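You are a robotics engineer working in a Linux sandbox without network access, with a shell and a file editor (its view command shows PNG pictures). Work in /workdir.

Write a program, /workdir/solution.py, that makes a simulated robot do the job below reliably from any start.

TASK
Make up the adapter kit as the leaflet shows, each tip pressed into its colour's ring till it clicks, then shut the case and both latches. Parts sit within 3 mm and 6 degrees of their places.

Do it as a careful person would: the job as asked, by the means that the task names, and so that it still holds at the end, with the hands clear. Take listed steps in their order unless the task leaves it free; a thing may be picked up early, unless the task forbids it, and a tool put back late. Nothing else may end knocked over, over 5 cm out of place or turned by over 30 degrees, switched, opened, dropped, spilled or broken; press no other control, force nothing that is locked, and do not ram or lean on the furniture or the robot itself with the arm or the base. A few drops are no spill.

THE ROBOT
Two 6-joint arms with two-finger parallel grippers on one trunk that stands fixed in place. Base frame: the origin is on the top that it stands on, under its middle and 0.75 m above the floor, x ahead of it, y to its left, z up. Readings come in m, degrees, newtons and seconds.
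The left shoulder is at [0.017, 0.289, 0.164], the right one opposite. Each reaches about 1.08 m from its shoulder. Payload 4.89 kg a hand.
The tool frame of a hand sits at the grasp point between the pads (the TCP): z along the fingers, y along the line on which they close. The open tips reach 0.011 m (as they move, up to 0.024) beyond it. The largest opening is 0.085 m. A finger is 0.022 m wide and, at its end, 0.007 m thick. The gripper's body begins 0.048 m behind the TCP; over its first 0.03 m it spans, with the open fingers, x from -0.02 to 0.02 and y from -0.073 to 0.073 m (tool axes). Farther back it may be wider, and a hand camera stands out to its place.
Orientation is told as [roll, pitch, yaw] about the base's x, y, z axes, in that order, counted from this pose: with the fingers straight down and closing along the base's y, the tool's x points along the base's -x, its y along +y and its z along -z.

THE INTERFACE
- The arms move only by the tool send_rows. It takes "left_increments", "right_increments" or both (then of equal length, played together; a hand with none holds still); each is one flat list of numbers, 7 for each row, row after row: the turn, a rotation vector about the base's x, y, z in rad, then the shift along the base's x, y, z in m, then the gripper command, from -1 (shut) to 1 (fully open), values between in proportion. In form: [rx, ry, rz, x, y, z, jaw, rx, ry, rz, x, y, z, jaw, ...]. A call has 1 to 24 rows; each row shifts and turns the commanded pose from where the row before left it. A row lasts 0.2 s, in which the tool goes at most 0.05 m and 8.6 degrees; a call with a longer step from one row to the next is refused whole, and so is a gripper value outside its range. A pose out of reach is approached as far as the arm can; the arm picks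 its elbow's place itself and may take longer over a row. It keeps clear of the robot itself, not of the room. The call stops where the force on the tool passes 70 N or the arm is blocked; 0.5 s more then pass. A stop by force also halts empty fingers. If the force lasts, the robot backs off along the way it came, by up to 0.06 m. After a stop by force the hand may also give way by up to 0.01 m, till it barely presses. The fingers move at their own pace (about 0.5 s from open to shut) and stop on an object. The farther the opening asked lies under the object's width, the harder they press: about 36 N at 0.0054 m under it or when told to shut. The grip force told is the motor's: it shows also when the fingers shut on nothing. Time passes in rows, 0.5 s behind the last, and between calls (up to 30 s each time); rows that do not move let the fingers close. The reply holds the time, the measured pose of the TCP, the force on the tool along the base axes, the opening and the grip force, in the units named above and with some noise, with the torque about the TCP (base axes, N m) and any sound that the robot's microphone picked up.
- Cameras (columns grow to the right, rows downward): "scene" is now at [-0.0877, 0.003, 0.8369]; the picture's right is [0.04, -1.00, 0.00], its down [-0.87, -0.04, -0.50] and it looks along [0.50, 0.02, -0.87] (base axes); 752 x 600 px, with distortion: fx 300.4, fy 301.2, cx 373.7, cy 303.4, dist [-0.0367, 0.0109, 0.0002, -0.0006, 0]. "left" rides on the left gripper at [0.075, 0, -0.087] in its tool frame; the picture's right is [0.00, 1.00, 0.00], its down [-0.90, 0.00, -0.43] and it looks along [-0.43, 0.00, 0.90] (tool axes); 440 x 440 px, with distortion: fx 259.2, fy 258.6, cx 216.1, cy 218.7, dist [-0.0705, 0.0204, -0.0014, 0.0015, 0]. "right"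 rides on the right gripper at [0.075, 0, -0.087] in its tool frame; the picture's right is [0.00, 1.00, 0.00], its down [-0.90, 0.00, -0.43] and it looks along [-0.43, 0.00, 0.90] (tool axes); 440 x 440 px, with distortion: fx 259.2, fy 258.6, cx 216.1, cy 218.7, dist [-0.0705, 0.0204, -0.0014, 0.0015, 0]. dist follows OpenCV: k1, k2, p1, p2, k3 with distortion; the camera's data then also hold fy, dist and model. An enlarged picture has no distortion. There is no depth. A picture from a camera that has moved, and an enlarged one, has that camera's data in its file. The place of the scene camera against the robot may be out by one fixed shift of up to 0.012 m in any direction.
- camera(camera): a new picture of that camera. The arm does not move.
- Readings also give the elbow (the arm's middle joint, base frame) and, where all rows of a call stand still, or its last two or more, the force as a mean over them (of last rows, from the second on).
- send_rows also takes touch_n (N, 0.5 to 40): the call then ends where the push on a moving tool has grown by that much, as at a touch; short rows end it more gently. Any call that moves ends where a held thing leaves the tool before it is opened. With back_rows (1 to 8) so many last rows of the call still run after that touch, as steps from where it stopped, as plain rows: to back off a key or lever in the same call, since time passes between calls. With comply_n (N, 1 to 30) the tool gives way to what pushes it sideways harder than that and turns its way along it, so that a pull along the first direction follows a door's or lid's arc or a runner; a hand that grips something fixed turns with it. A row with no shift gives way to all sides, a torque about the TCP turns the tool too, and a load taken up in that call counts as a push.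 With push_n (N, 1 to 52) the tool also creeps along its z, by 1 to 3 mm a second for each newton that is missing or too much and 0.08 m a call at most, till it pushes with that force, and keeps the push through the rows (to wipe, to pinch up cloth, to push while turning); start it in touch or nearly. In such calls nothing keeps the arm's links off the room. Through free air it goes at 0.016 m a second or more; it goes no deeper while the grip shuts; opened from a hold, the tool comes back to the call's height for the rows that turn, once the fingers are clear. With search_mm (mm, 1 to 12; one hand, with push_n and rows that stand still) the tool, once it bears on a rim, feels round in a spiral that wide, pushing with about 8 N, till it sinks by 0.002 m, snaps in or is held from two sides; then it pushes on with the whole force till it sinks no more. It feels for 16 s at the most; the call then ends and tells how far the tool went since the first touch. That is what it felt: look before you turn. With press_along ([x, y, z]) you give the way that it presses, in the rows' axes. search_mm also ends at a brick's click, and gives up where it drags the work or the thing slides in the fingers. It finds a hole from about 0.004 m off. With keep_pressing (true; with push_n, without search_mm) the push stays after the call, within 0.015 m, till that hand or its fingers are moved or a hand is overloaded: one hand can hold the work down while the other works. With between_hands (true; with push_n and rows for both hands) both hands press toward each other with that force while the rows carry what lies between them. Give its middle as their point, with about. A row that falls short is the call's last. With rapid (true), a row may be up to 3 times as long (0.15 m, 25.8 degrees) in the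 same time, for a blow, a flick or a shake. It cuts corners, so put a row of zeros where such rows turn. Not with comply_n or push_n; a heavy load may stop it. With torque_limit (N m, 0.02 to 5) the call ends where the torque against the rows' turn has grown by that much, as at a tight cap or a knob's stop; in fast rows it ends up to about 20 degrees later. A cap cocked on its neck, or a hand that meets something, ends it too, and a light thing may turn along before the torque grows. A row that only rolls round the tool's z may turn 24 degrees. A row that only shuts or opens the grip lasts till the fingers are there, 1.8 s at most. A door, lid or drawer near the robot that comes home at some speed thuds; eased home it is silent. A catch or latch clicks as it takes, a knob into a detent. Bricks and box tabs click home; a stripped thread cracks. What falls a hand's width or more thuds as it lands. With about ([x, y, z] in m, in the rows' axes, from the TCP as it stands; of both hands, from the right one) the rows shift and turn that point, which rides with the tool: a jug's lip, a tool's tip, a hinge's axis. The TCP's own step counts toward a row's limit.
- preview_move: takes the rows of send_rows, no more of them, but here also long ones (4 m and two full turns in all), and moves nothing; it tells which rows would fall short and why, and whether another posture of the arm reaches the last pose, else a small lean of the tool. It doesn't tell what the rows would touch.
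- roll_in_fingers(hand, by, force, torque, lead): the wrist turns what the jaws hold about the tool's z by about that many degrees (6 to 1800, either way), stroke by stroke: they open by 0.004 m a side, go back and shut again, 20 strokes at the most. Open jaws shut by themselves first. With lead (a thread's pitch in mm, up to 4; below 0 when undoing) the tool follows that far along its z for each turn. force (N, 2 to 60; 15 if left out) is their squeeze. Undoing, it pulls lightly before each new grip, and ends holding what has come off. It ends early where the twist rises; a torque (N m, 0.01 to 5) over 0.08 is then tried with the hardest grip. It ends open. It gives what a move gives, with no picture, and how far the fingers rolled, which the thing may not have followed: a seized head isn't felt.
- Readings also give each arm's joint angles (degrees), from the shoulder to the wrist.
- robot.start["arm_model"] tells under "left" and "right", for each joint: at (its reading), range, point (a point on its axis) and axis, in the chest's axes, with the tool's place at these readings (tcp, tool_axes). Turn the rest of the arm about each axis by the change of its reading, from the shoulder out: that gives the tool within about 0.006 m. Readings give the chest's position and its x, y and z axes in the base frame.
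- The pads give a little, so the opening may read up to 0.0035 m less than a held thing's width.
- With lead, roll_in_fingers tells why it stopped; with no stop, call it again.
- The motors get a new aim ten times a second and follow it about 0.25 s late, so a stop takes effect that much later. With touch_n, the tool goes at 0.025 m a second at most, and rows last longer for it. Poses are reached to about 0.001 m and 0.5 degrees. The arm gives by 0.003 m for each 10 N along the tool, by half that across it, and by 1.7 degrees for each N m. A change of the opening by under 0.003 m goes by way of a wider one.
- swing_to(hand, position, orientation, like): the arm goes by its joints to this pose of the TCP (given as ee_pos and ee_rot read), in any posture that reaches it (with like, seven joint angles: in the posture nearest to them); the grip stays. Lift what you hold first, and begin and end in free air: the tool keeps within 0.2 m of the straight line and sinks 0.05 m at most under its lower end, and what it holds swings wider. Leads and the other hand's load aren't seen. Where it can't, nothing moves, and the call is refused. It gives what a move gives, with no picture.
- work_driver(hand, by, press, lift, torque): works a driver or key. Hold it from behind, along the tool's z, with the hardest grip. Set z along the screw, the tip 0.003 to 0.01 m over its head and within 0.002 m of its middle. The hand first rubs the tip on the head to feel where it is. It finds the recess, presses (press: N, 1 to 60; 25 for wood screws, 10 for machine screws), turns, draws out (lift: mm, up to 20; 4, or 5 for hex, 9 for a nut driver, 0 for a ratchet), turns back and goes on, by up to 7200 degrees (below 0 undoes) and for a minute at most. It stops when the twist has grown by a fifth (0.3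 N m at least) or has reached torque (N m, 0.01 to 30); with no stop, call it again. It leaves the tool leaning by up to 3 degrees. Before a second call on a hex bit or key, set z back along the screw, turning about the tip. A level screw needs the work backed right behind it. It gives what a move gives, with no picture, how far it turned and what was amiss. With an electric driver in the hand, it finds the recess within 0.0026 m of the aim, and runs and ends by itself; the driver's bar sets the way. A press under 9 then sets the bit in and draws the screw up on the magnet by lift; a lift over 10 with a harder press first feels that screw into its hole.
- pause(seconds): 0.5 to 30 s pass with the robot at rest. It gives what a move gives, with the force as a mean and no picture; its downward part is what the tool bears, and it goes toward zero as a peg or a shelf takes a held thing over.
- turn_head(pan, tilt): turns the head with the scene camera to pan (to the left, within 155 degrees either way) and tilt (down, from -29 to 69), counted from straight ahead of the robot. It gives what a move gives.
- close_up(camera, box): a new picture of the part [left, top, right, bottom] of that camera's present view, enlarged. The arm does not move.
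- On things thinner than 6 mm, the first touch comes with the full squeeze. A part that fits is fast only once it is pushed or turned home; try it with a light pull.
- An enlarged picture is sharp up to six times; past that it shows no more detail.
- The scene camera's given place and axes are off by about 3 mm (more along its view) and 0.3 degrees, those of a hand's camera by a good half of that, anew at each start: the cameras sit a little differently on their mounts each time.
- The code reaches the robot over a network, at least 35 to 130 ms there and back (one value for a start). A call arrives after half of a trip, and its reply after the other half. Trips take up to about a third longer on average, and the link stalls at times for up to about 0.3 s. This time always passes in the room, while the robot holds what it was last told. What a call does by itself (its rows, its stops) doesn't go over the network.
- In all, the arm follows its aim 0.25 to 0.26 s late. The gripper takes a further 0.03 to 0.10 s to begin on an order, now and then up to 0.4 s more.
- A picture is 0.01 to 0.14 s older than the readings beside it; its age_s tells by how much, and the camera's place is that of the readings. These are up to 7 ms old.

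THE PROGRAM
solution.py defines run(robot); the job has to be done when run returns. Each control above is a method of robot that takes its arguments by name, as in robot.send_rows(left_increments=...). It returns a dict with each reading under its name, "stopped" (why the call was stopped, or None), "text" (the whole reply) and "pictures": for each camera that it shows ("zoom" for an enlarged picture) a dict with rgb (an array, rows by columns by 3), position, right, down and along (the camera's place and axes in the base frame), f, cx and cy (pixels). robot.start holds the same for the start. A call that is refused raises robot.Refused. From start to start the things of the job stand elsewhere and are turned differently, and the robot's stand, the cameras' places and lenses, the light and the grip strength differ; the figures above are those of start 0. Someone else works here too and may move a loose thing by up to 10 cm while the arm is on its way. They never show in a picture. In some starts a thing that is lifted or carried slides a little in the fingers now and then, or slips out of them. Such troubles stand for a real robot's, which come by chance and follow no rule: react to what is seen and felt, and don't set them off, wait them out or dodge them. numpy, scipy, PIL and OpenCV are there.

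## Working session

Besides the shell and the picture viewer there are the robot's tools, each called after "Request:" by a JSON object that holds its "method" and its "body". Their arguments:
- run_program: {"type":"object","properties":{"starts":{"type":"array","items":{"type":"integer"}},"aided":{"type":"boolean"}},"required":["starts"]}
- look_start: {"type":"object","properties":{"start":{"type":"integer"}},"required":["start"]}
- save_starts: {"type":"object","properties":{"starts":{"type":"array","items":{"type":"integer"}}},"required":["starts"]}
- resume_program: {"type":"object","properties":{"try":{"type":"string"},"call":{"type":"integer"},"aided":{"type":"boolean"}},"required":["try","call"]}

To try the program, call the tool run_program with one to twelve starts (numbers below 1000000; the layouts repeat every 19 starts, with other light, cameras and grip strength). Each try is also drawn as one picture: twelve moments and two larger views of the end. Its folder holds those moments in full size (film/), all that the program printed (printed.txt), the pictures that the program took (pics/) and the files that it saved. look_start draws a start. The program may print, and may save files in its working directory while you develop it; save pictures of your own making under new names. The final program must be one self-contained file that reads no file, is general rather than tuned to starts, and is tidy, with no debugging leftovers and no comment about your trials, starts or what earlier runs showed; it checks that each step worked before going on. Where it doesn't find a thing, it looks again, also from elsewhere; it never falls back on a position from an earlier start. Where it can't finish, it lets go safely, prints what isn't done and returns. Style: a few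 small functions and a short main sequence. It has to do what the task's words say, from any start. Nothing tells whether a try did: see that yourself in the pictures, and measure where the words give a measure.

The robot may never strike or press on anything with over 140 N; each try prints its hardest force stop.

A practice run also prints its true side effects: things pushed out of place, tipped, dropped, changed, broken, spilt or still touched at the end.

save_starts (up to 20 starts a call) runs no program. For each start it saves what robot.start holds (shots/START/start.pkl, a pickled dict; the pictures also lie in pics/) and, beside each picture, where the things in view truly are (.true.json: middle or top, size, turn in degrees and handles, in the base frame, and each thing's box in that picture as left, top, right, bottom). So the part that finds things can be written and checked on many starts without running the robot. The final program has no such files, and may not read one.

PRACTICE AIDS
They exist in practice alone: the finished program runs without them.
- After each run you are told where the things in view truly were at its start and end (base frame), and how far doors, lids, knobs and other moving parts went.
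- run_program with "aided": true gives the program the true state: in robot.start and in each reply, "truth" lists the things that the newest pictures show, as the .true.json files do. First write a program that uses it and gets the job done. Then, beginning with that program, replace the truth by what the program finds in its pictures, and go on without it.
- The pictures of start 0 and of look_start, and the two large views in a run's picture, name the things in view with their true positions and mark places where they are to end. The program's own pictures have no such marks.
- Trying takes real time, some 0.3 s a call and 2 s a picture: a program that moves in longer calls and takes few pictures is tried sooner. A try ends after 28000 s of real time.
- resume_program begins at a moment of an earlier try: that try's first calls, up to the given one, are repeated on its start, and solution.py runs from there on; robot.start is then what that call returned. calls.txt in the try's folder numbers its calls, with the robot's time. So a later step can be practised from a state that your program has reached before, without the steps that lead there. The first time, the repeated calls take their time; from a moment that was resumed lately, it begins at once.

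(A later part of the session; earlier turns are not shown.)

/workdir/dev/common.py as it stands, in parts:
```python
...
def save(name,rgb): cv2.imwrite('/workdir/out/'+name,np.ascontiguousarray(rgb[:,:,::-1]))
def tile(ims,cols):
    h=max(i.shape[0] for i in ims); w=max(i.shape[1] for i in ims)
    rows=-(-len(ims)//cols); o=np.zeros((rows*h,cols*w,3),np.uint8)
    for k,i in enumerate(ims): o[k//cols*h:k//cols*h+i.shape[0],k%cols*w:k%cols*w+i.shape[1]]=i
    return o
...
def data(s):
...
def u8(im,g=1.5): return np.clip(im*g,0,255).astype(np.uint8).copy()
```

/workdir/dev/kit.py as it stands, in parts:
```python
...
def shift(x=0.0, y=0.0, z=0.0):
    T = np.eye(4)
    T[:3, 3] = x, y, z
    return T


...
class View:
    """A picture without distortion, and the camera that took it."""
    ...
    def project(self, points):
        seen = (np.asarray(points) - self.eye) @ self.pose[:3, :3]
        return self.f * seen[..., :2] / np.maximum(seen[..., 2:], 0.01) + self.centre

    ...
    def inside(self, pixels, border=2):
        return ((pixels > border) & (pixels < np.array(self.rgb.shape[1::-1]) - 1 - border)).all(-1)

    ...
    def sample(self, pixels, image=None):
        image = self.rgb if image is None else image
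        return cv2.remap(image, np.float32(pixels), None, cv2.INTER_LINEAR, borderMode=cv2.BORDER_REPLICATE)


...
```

Request:
{"method": "run_program", "body": {"starts": [10,11,12,13,14,15,16,17,18], "aided": true}}

```text
start 10: the program ran to its end; ended at 100 s after 77 calls; force stops 0; side effects: none; picture: runs/017_start10/film.png
truly, at the start (base frame, m): kit case middle [0.307, 0.114, 0.011], turned -88.0 degrees; white power brick middle [0.346, 0.375, 0.019], turned -89.0 degrees; tied white lead middle [0.277, 0.371, 0.016], turned -92.0 degrees; black car plug middle [0.431, 0.33, 0.012], turned 98.0 degrees; slant pin mains head middle [0.316, -0.283, 0.035], turned -22.0 degrees; round pin mains head middle [0.147, -0.134, 0.03], turned 73.0 degrees; flat pin mains head middle [0.221, -0.233, 0.034], turned -166.0 degrees; three pin mains head middle [0.262, -0.351, 0.021], turned -104.0 degrees; white barrel tip middle [0.315, -0.384, 0.006], turned -165.0 degrees; orange barrel tip middle [0.408, -0.216, 0.017], turned -11.0 degrees; red barrel tip middle [0.387, -0.066, 0.017], turned 64.0 degrees; pink barrel tip middle [0.376, -0.353, 0.017], turned 166.0 degrees; purple barrel tip middle [0.16, -0.231, 0.017], turned -113.0 degrees; blue barrel tip middle [0.161, 0.032, 0.017], turned 42.0 degrees; teal barrel tip middle [0.316, -0.347, 0.017], turned 29.0 degrees; green barrel tip middle [0.175, -0.031, 0.017], turned -39.0 degrees
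truly, at the end (base frame, m): kit case middle [0.307, 0.114, 0.011], turned -88.0 degrees; white power brick middle [0.346, 0.375, 0.019], turned -89.0 degrees; tied white lead middle [0.277, 0.371, 0.016], turned -92.0 degrees; black car plug middle [0.431, 0.33, 0.012], turned 98.0 degrees; slant pin mains head middle [0.316, -0.283, 0.035], turned -22.0 degrees; round pin mains head middle [0.147, -0.134, 0.03], turned 73.0 degrees; yellow barrel tip middle [0.192, -0.379, 0.017], turned 109.0 degrees; orange barrel tip middle [0.408, -0.216, 0.017], turned -11.0 degrees; red barrel tip middle [0.387, -0.066, 0.017], turned 64.0 degrees; blue barrel tip middle [0.161, 0.032, 0.017], turned 42.0 degrees; green barrel tip middle [0.175, -0.031, 0.017], turned -39.0 degrees; black barrel tip middle [0.171, 0.081, 0.017], turned 146.0 degrees; right orange latch middle [0.197, 0.03, 0.014], turned to 80.0 degrees (shut 0.0, open 80.0); tip board middle [0.28, -0.2, 0.008], turned -90.0 degrees; left orange latch middle [0.191, 0.189, 0.014], turned to 80.0 degrees (shut 0.0, open 80.0); kit case lid middle [0.473, 0.121, 0.109], turned to 108.0 degrees (shut 0.0, open 108.0)
truly, parts that move: right orange latch turns from 0 (shut) to 80 (open) degrees: 80 at the start, 80 to 80 on the way, 80 at the end; left orange latch turns from 0 (shut) to 80 (open) degrees: 80 at the start, 80 to 80 on the way, 80 at the end; kit case lid turns from 0 (shut) to 108 (open) degrees: 108 at the start, 108 to 108 on the way, 108 at the end
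left 37.32789731025696
right 94.51966953277588

start 11: the program ran to its end; ended at 109 s after 82 calls; force stops 0; side effects: none; picture: runs/017_start11/film.png
truly, at the start (base frame, m): kit case middle [0.323, 0.059, 0.011], turned -96.0 degrees; white power brick middle [0.39, 0.334, 0.019], turned -106.0 degrees; tied white lead middle [0.323, 0.35, 0.016], turned -109.0 degrees; black car plug middle [0.245, 0.333, 0.016], turned 171.0 degrees; slant pin mains head middle [0.327, -0.268, 0.035], turned -111.0 degrees; round pin mains head middle [0.416, -0.181, 0.041], turned -139.0 degrees; flat pin mains head middle [0.377, -0.331, 0.034], turned -175.0 degrees; three pin mains head middle [0.244, -0.261, 0.037], turned -142.0 degrees; white barrel tip middle [0.215, -0.211, 0.006], turned 174.0 degrees; yellow barrel tip middle [0.444, -0.389, 0.017], turned 28.0 degrees; orange barrel tip middle [0.295, -0.119, 0.017], turned 78.0 degrees; red barrel tip middle [0.26, -0.383, 0.017], turned -87.0 degrees; pink barrel tip middle [0.225, -0.122, 0.017], turned 165.0 degrees; purple barrel tip middle [0.354, -0.402, 0.017], turned -46.0 degrees; blue barrel tip middle [0.451, -0.327, 0.006], turned 73.0 degrees; green barrel tip middle [0.347, -0.11, 0.006], turned 7.0 degrees
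truly, at the end (base frame, m): kit case middle [0.323, 0.059, 0.011], turned -96.0 degrees; white power brick middle [0.39, 0.334, 0.019], turned -106.0 degrees; tied white lead middle [0.323, 0.35, 0.016], turned -109.0 degrees; black car plug middle [0.245, 0.333, 0.016], turned 171.0 degrees; slant pin mains head middle [0.327, -0.268, 0.035], turned -111.0 degrees; round pin mains head middle [0.416, -0.181, 0.041], turned -139.0 degrees; flat pin mains head middle [0.377, -0.331, 0.034], turned -175.0 degrees; three pin mains head middle [0.244, -0.261, 0.037], turned -142.0 degrees; white barrel tip middle [0.215, -0.211, 0.006], turned 174.0 degrees; yellow barrel tip middle [0.444, -0.389, 0.017], turned 28.0 degrees; orange barrel tip middle [0.295, -0.119, 0.017], turned 78.0 degrees; red barrel tip middle [0.26, -0.383, 0.017], turned -87.0 degrees; pink barrel tip middle [0.225, -0.122, 0.017], turned 165.0 degrees; purple barrel tip middle [0.354, -0.402, 0.017], turned -46.0 degrees; blue barrel tip middle [0.451, -0.327, 0.006], turned 73.0 degrees; teal barrel tip middle [0.199, -0.347, 0.006], turned -97.0 degrees
left 32.972628116607666
right 103.13039779663086

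start 12: the program ran to its end; ended at 102 s after 77 calls; force stops 0; side effects: none; picture: runs/017_start12/film.png
truly, at the start (base frame, m): kit case middle [0.309, 0.117, 0.011], turned -91.0 degrees; white power brick middle [0.329, 0.402, 0.019], turned -82.0 degrees; tied white lead middle [0.261, 0.39, 0.016], turned -85.0 degrees; black car plug middle [0.18, 0.366, 0.016], turned 103.0 degrees; slant pin mains head middle [0.237, -0.063, 0.019], turned -2.0 degrees; round pin mains head middle [0.408, -0.229, 0.033], turned -133.0 degrees; flat pin mains head middle [0.202, -0.161, 0.034], turned -118.0 degrees; three pin mains head middle [0.265, -0.341, 0.029], turned 51.0 degrees; white barrel tip middle [0.397, -0.396, 0.006], turned 21.0 degrees; yellow barrel tip middle [0.304, -0.071, 0.017], turned -105.0 degrees; orange barrel tip middle [0.178, 0.148, 0.017], turned 78.0 degrees; pink barrel tip middle [0.389, -0.331, 0.017], turned 77.0 degrees; purple barrel tip middle [0.156, -0.141, 0.017], turned -31.0 degrees; blue barrel tip middle [0.154, -0.195, 0.017], turned -12.0 degrees; teal barrel tip middle [0.157, -0.261, 0.017], turned 127.0 degrees; green barrel tip middle [0.355, -0.326, 0.017], turned 73.0 degrees
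truly, at the end (base frame, m): kit case middle [0.309, 0.117, 0.011], turned -91.0 degrees; white power brick middle [0.329, 0.402, 0.019], turned -82.0 degrees; tied white lead middle [0.261, 0.39, 0.016], turned -85.0 degrees; black car plug middle [0.18, 0.366, 0.016], turned 103.0 degrees; slant pin mains head middle [0.237, -0.063, 0.019], turned -2.0 degrees; round pin mains head middle [0.408, -0.229, 0.033], turned -133.0 degrees; flat pin mains head middle [0.202, -0.161, 0.034], turned -118.0 degrees; three pin mains head middle [0.265, -0.341, 0.029], turned 51.0 degrees; white barrel tip middle [0.397, -0.396, 0.006], turned 21.0 degrees; yellow barrel tip middle [0.304, -0.071, 0.017], turned -105.0 degrees; orange barrel tip middle [0.178, 0.148, 0.017], turned 78.0 degrees; red barrel tip middle [0.206, -0.343, 0.006], turned -179.0 degrees; pink barrel tip middle [0.389, -0.331, 0.017], turned 77.0 degrees; purple barrel tip middle [0.156, -0.141, 0.017], turned -31.0 degrees; blue barrel tip middle [0.154, -0.195, 0.017], turned -12.0 degrees; teal barrel tip middle [0.157, -0.261, 0.017], turned 127.0 degrees
left 36.2388379573822
right 87.99020862579346

start 13: the program ran to its end; ended at 111 s after 80 calls; force stops 0; side effects: none; picture: runs/017_start13/film.png
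truly, at the start (base frame, m): kit case middle [0.284, 0.104, 0.011], turned -87.0 degrees; white power brick middle [0.333, 0.376, 0.019], turned -86.0 degrees; tied white lead middle [0.218, 0.405, 0.016], turned 65.0 degrees; black car plug middle [0.419, 0.306, 0.012], turned 60.0 degrees; slant pin mains head middle [0.326, -0.297, 0.035], turned -149.0 degrees; round pin mains head middle [0.406, -0.102, 0.033], turned 31.0 degrees; flat pin mains head middle [0.248, -0.231, 0.034], turned -107.0 degrees; three pin mains head middle [0.271, -0.122, 0.037], turned -175.0 degrees; yellow barrel tip middle [0.152, -0.201, 0.017], turned -131.0 degrees; orange barrel tip middle [0.253, -0.387, 0.017], turned -23.0 degrees; red barrel tip middle [0.403, -0.247, 0.017], turned 87.0 degrees; pink barrel tip middle [0.203, -0.372, 0.017], turned -117.0 degrees; purple barrel tip middle [0.409, -0.324, 0.017], turned 178.0 degrees; blue barrel tip middle [0.153, -0.082, 0.017], turned -161.0 degrees; teal barrel tip middle [0.355, -0.384, 0.017], turned 18.0 degrees; green barrel tip middle [0.412, -0.157, 0.017], turned 42.0 degrees
truly, at the end (base frame, m): kit case middle [0.284, 0.104, 0.011], turned -87.0 degrees; white power brick middle [0.333, 0.376, 0.019], turned -86.0 degrees; tied white lead middle [0.218, 0.405, 0.016], turned 65.0 degrees; black car plug middle [0.419, 0.306, 0.012], turned 60.0 degrees; slant pin mains head middle [0.326, -0.297, 0.035], turned -149.0 degrees; round pin mains head middle [0.406, -0.102, 0.033], turned 31.0 degrees; flat pin mains head middle [0.248, -0.231, 0.034], turned -107.0 degrees; three pin mains head middle [0.271, -0.122, 0.037], turned -175.0 degrees; white barrel tip middle [0.193, -0.343, 0.006], turned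 -177.0 degrees; yellow barrel tip middle [0.152, -0.201, 0.017], turned -131.0 degrees; orange barrel tip middle [0.253, -0.387, 0.017], turned -23.0 degrees; red barrel tip middle [0.403, -0.247, 0.017], turned 87.0 degrees; pink barrel tip middle [0.203, -0.372, 0.017], turned -117.0 degrees; purple barrel tip middle [0.409, -0.324, 0.017], turned 178.0 degrees; blue barrel tip middle [0.153, -0.082, 0.017], turned -161.0 degrees; teal barrel tip middle [0.355, -0.384, 0.017], turned 18.0 degrees
left 46.89972543716431
right 91.16109538078308

start 14: the program ran to its end; ended at 98 s after 73 calls; force stops 0; side effects: none; picture: runs/017_start14/film.png
truly, at the start (base frame, m): kit case middle [0.305, 0.1, 0.011], turned -90.0 degrees; white power brick middle [0.358, 0.404, 0.019], turned -89.0 degrees; tied white lead middle [0.289, 0.4, 0.016], turned -92.0 degrees; black car plug middle [0.206, 0.283, 0.012], turned -11.0 degrees; slant pin mains head middle [0.256, -0.108, 0.035], turned -131.0 degrees; round pin mains head middle [0.151, -0.329, 0.03], turned -158.0 degrees; flat pin mains head middle [0.332, -0.304, 0.034], turned -75.0 degrees; three pin mains head middle [0.409, -0.219, 0.027], turned 178.0 degrees; yellow barrel tip middle [0.195, -0.07, 0.017], turned -114.0 degrees; orange barrel tip middle [0.158, -0.254, 0.017], turned 170.0 degrees; purple barrel tip middle [0.394, -0.302, 0.017], turned 37.0 degrees; blue barrel tip middle [0.205, -0.12, 0.023], turned -90.0 degrees; teal barrel tip middle [0.154, -0.057, 0.017], turned 100.0 degrees; green barrel tip middle [0.158, -0.021, 0.017], turned 154.0 degrees; black barrel tip middle [0.307, -0.361, 0.017], turned 15.0 degrees; kit case lid middle [0.471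, 0.1, 0.109], turned to 108.0 degrees (shut 0.0, open 108.0)
truly, at the end (base frame, m): kit case middle [0.305, 0.1, 0.011], turned -90.0 degrees; white power brick middle [0.358, 0.404, 0.019], turned -89.0 degrees; tied white lead middle [0.289, 0.4, 0.016], turned -92.0 degrees; black car plug middle [0.206, 0.283, 0.012], turned -11.0 degrees; slant pin mains head middle [0.256, -0.108, 0.035], turned -131.0 degrees; round pin mains head middle [0.151, -0.329, 0.03], turned -158.0 degrees; three pin mains head middle [0.409, -0.219, 0.027], turned 178.0 degrees; yellow barrel tip middle [0.195, -0.07, 0.017], turned -114.0 degrees; orange barrel tip middle [0.158, -0.254, 0.017], turned 170.0 degrees; red barrel tip middle [0.217, -0.331, 0.017], turned 45.0 degrees; pink barrel tip middle [0.245, -0.411, 0.017], turned 89.0 degrees; purple barrel tip middle [0.394, -0.302, 0.017], turned 37.0 degrees; blue barrel tip middle [0.205, -0.12, 0.023], turned -90.0 degrees; teal barrel tip middle [0.154, -0.057, 0.017], turned 100.0 degrees; green barrel tip middle [0.158, -0.021, 0.017], turned 154.0 degrees; black barrel tip middle [0.307, -0.361, 0.017], turned 15.0 degrees
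truly, parts that move: kit case lid turns from 0 (shut) to 108 (open) degrees: 108 at the start, 108 to 108 on the way, 108 at the end
left 34.27996373176575
right 89.64483976364136

start 15: the program ran to its end; ended at 112 s after 82 calls; force stops 0; side effects: none; picture: runs/017_start15/film.png
truly, at the start (base frame, m): kit case middle [0.305, 0.1, 0.011], turned -90.0 degrees; white power brick middle [0.355, 0.402, 0.019], turned -104.0 degrees; tied white lead middle [0.272, 0.398, 0.016], turned 76.0 degrees; black car plug middle [0.232, 0.441, 0.016], turned -102.0 degrees; slant pin mains head middle [0.164, -0.046, 0.019], turned -16.0 degrees; round pin mains head middle [0.247, -0.222, 0.041], turned -106.0 degrees; flat pin mains head middle [0.324, -0.119, 0.034], turned -162.0 degrees; three pin mains head middle [0.251, -0.37, 0.021], turned 31.0 degrees; white barrel tip middle [0.205, -0.162, 0.023], turned -90.0 degrees; yellow barrel tip middle [0.385, -0.074, 0.017], turned 170.0 degrees; orange barrel tip middle [0.158, -0.196, 0.017], turned -18.0 degrees; red barrel tip middle [0.152, -0.141, 0.017], turned 65.0 degrees; pink barrel tip middle [0.155, 0.045, 0.017], turned -144.0 degrees; teal barrel tip middle [0.24, -0.066, 0.017], turned -97.0 degrees; green barrel tip middle [0.355, -0.349, 0.017], turned -41.0 degrees; black barrel tip middle [0.41, -0.196, 0.006], turned 86.0 degrees
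truly, at the end (base frame, m): kit case middle [0.305, 0.1, 0.011], turned -90.0 degrees; white power brick middle [0.355, 0.402, 0.019], turned -104.0 degrees; tied white lead middle [0.272, 0.398, 0.016], turned 76.0 degrees; black car plug middle [0.232, 0.441, 0.016], turned -102.0 degrees; slant pin mains head middle [0.164, -0.046, 0.019], turned -16.0 degrees; round pin mains head middle [0.314, -0.262, 0.041], turned -96.0 degrees; flat pin mains head middle [0.324, -0.119, 0.034], turned -162.0 degrees; three pin mains head middle [0.251, -0.37, 0.021], turned 31.0 degrees; white barrel tip middle [0.205, -0.162, 0.023], turned -90.0 degrees; yellow barrel tip middle [0.385, -0.074, 0.017], turned 170.0 degrees; orange barrel tip middle [0.158, -0.196, 0.017], turned -18.0 degrees; red barrel tip middle [0.152, -0.141, 0.017], turned 65.0 degrees; pink barrel tip middle [0.155, 0.045, 0.017], turned -144.0 degrees; purple barrel tip middle [0.152, -0.293, 0.006], turned -90.0 degrees; blue barrel tip middle [0.172, -0.373, 0.017], turned 150.0 degrees; teal barrel tip middle [0.24, -0.066, 0.017], turned -97.0 degrees
left 37.061315298080444
right 106.26229333877563

start 16: the program ran to its end; ended at 105 s after 79 calls; force stops 0; side effects: none; picture: runs/017_start16/film.png
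truly, at the start (base frame, m): kit case middle [0.305, 0.1, 0.011], turned -90.0 degrees; white power brick middle [0.423, 0.433, 0.015], turned -92.0 degrees; tied white lead middle [0.266, 0.386, 0.016], turned -95.0 degrees; black car plug middle [0.207, 0.398, 0.016], turned -90.0 degrees; slant pin mains head middle [0.408, -0.193, 0.019], turned -88.0 degrees; round pin mains head middle [0.297, -0.296, 0.041], turned -93.0 degrees; three pin mains head middle [0.266, -0.13, 0.037], turned -80.0 degrees; white barrel tip middle [0.151, -0.257, 0.006], turned -83.0 degrees; yellow barrel tip middle [0.323, -0.406, 0.017], turned -106.0 degrees; orange barrel tip middle [0.409, -0.123, 0.017], turned -163.0 degrees; red barrel tip middle [0.156, -0.188, 0.017], turned 17.0 degrees; pink barrel tip middle [0.22, -0.068, 0.006], turned -4.0 degrees; purple barrel tip middle [0.375, -0.339, 0.017], turned -170.0 degrees; blue barrel tip middle [0.35, -0.074, 0.017], turned 140.0 degrees; green barrel tip middle [0.306, -0.358, 0.017], turned -77.0 degrees; black barrel tip middle [0.188, -0.067, 0.017], turned -62.0 degrees
truly, at the end (base frame, m): kit case middle [0.305, 0.1, 0.011], turned -90.0 degrees; white power brick middle [0.423, 0.433, 0.015], turned -92.0 degrees; tied white lead middle [0.266, 0.386, 0.016], turned -95.0 degrees; black car plug middle [0.207, 0.398, 0.016], turned -90.0 degrees; slant pin mains head middle [0.408, -0.193, 0.019], turned -88.0 degrees; flat pin mains head middle [0.173, -0.348, 0.018], turned 111.0 degrees; three pin mains head middle [0.266, -0.13, 0.037], turned -80.0 degrees; white barrel tip middle [0.151, -0.257, 0.006], turned -83.0 degrees; yellow barrel tip middle [0.323, -0.406, 0.017], turned -106.0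 degrees; orange barrel tip middle [0.409, -0.123, 0.017], turned -163.0 degrees; red barrel tip middle [0.156, -0.188, 0.017], turned 17.0 degrees; pink barrel tip middle [0.22, -0.068, 0.006], turned -4.0 degrees; blue barrel tip middle [0.35, -0.074, 0.017], turned 140.0 degrees; teal barrel tip middle [0.252, -0.41, 0.017], turned -121.0 degrees; green barrel tip middle [0.306, -0.358, 0.017], turned -77.0 degrees; black barrel tip middle [0.188, -0.067, 0.017], turned -62.0 degrees
left 37.27752876281738
right 99.42441916465759

start 17: the program ran to its end; ended at 92 s after 78 calls; force stops 0; side effects: none; picture: runs/017_start17/film.png
truly, at the start (base frame, m): kit case middle [0.355, 0.05, 0.011], turned -90.0 degrees; white power brick middle [0.401, 0.369, 0.019], turned -74.0 degrees; tied white lead middle [0.298, 0.338, 0.016], turned 61.0 degrees; black car plug middle [0.219, 0.423, 0.012], turned -163.0 degrees; slant pin mains head middle [0.451, -0.146, 0.028], turned 37.0 degrees; round pin mains head middle [0.414, -0.298, 0.041], turned 137.0 degrees; flat pin mains head middle [0.25, -0.395, 0.018], turned -73.0 degrees; three pin mains head middle [0.331, -0.239, 0.037], turned -95.0 degrees; white barrel tip middle [0.255, -0.213, 0.023], turned -143.0 degrees; yellow barrel tip middle [0.45, -0.354, 0.017], turned -95.0 degrees; orange barrel tip middle [0.363, -0.464, 0.017], turned -55.0 degrees; red barrel tip middle [0.308, -0.383, 0.017], turned 123.0 degrees; purple barrel tip middle [0.356, -0.115, 0.017], turned -7.0 degrees; blue barrel tip middle [0.224, 0.023, 0.017], turned -155.0 degrees; teal barrel tip middle [0.206, -0.176, 0.017], turned -70.0 degrees; green barrel tip middle [0.486, -0.317,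 0.017], turned 156.0 degrees
truly, at the end (base frame, m): kit case middle [0.355, 0.05, 0.011], turned -90.0 degrees; white power brick middle [0.401, 0.369, 0.019], turned -74.0 degrees; tied white lead middle [0.298, 0.338, 0.016], turned 61.0 degrees; black car plug middle [0.219, 0.423, 0.012], turned -163.0 degrees; slant pin mains head middle [0.451, -0.146, 0.028], turned 37.0 degrees; round pin mains head middle [0.414, -0.298, 0.041], turned 137.0 degrees; flat pin mains head middle [0.25, -0.395, 0.018], turned -73.0 degrees; three pin mains head middle [0.331, -0.239, 0.037], turned -95.0 degrees; white barrel tip middle [0.255, -0.213, 0.023], turned -143.0 degrees; yellow barrel tip middle [0.45, -0.354, 0.017], turned -95.0 degrees; orange barrel tip middle [0.363, -0.464, 0.017], turned -55.0 degrees; red barrel tip middle [0.308, -0.383, 0.017], turned 123.0 degrees; pink barrel tip middle [0.211, -0.323, 0.017], turned -21.0 degrees; purple barrel tip middle [0.356, -0.115, 0.017], turned -7.0 degrees; blue barrel tip middle [0.224, 0.023, 0.017], turned -155.0 degrees; teal barrel tip middle [0.206, -0.176, 0.017], turned -70.0 degrees
left 38.57785367965698
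right 81.68320536613464

start 18: the program ran to its end; ended at 116 s after 85 calls; force stops 0; side effects: none; picture: runs/017_start18/film.png
truly, at the start (base frame, m): kit case middle [0.355, 0.1, 0.011], turned -90.0 degrees; white power brick middle [0.43, 0.402, 0.019], turned -78.0 degrees; black car plug middle [0.281, 0.356, 0.016], turned -88.0 degrees; slant pin mains head middle [0.458, -0.214, 0.024], turned -90.0 degrees; round pin mains head middle [0.296, -0.195, 0.041], turned -60.0 degrees; three pin mains head middle [0.351, -0.29, 0.037], turned 80.0 degrees; yellow barrel tip middle [0.388, -0.068, 0.017], turned -46.0 degrees; orange barrel tip middle [0.311, -0.078, 0.017], turned 0.0 degrees; red barrel tip middle [0.374, -0.342, 0.017], turned 123.0 degrees; pink barrel tip middle [0.341, -0.064, 0.006], turned -3.0 degrees; purple barrel tip middle [0.227, -0.037, 0.017], turned -24.0 degrees; blue barrel tip middle [0.215, -0.227, 0.017], turned -83.0 degrees; teal barrel tip middle [0.208, -0.16, 0.006], turned 79.0 degrees; green barrel tip middle [0.328, -0.369, 0.017], turned 109.0 degrees; black barrel tip middle [0.2, -0.098, 0.017], turned 128.0 degrees; kit case lid middle [0.521, 0.1, 0.109], turned to 108.0 degrees (shut 0.0, open 108.0)
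truly, at the end (base frame, m): kit case middle [0.355, 0.1, 0.011], turned -90.0 degrees; white power brick middle [0.43, 0.402, 0.019], turned -78.0 degrees; tied white lead middle [0.293, 0.495, 0.012], turned -6.0 degrees; black car plug middle [0.281, 0.356, 0.016], turned -88.0 degrees; round pin mains head middle [0.296, -0.195, 0.041], turned -60.0 degrees; flat pin mains head middle [0.243, -0.345, 0.018], turned -107.0 degrees; white barrel tip middle [0.271, -0.412, 0.006], turned 109.0 degrees; yellow barrel tip middle [0.388, -0.068, 0.017], turned -46.0 degrees; orange barrel tip middle [0.311, -0.078, 0.017], turned 0.0 degrees; pink barrel tip middle [0.341, -0.064, 0.006], turned -3.0 degrees; purple barrel tip middle [0.227, -0.037, 0.017], turned -24.0 degrees; blue barrel tip middle [0.215, -0.227, 0.017], turned -83.0 degrees; teal barrel tip middle [0.208, -0.16, 0.006], turned 79.0 degrees; black barrel tip middle [0.2, -0.098, 0.017], turned 128.0 degrees; right orange latch middle [0.241, 0.02, 0.014], turned to 80.0 degrees (shut 0.0, open 80.0); tip board middle [0.33, -0.2, 0.008], turned -90.0 degrees
truly, parts that move: kit case lid turns from 0 (shut) to 108 (open) degrees: 108 at the start, 108 to 108 on the way, 108 at the end; right orange latch turns from 0 (shut) to 80 (open) degrees: 80 at the start, 80 to 80 on the way, 80 at the end
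left 36.47320604324341
right 103.56989574432373
```

```bash
cd /workdir/dev; cat > /tmp/m.py <<'EOF'
import sys; sys.path.insert(0,'/workdir/dev')
from common import *
from kit import *
def mosaic(views,res=0.0007):
    eye=views[0].eye; pose=shift(*eye); pose[:3,:3]=[[0,-1,0],[-1,0,0],[0,0,-1]]
    W,H=int(1.16/res),int(0.58/res)
    out=View(np.zeros((H,W,3)),pose,eye[2]/res,((0.58-eye[1])/res,(0.66-eye[0])/res))
    v,u=np.mgrid[:H,:W]; P=np.stack([0.66-v*res,0.58-u*res,0*u],-1)
    for w in views:
        px=w.project(P); ok=w.inside(px); out.rgb[ok]=w.sample(px)[ok]
    return out
if __name__=='__main__':
    D=data(7); print([ (k,t['size'],t['centre']) for k,t in D['truth'].items() if 'board' in k or 'tray' in k or 'car' in k])
    ims=[]
    for s in [1,3,5,8,9,11,13,16]:
        m=mosaic(data(s)['scene']); im=cv2.resize(u8(m.rgb,1.3),None,fx=0.46,fy=0.46,interpolation=cv2.INTER_AREA); cv2.putText(im,str(s),(5,20),0,0.7,(255,0,255),2); ims.append(im)
    save('o.png',tile(ims,2))
EOF
python3 /tmp/m.py
```

```text
[('black car plug', [0.068, 0.023, 0.023], [0.463, 0.384, 0.012])]
```

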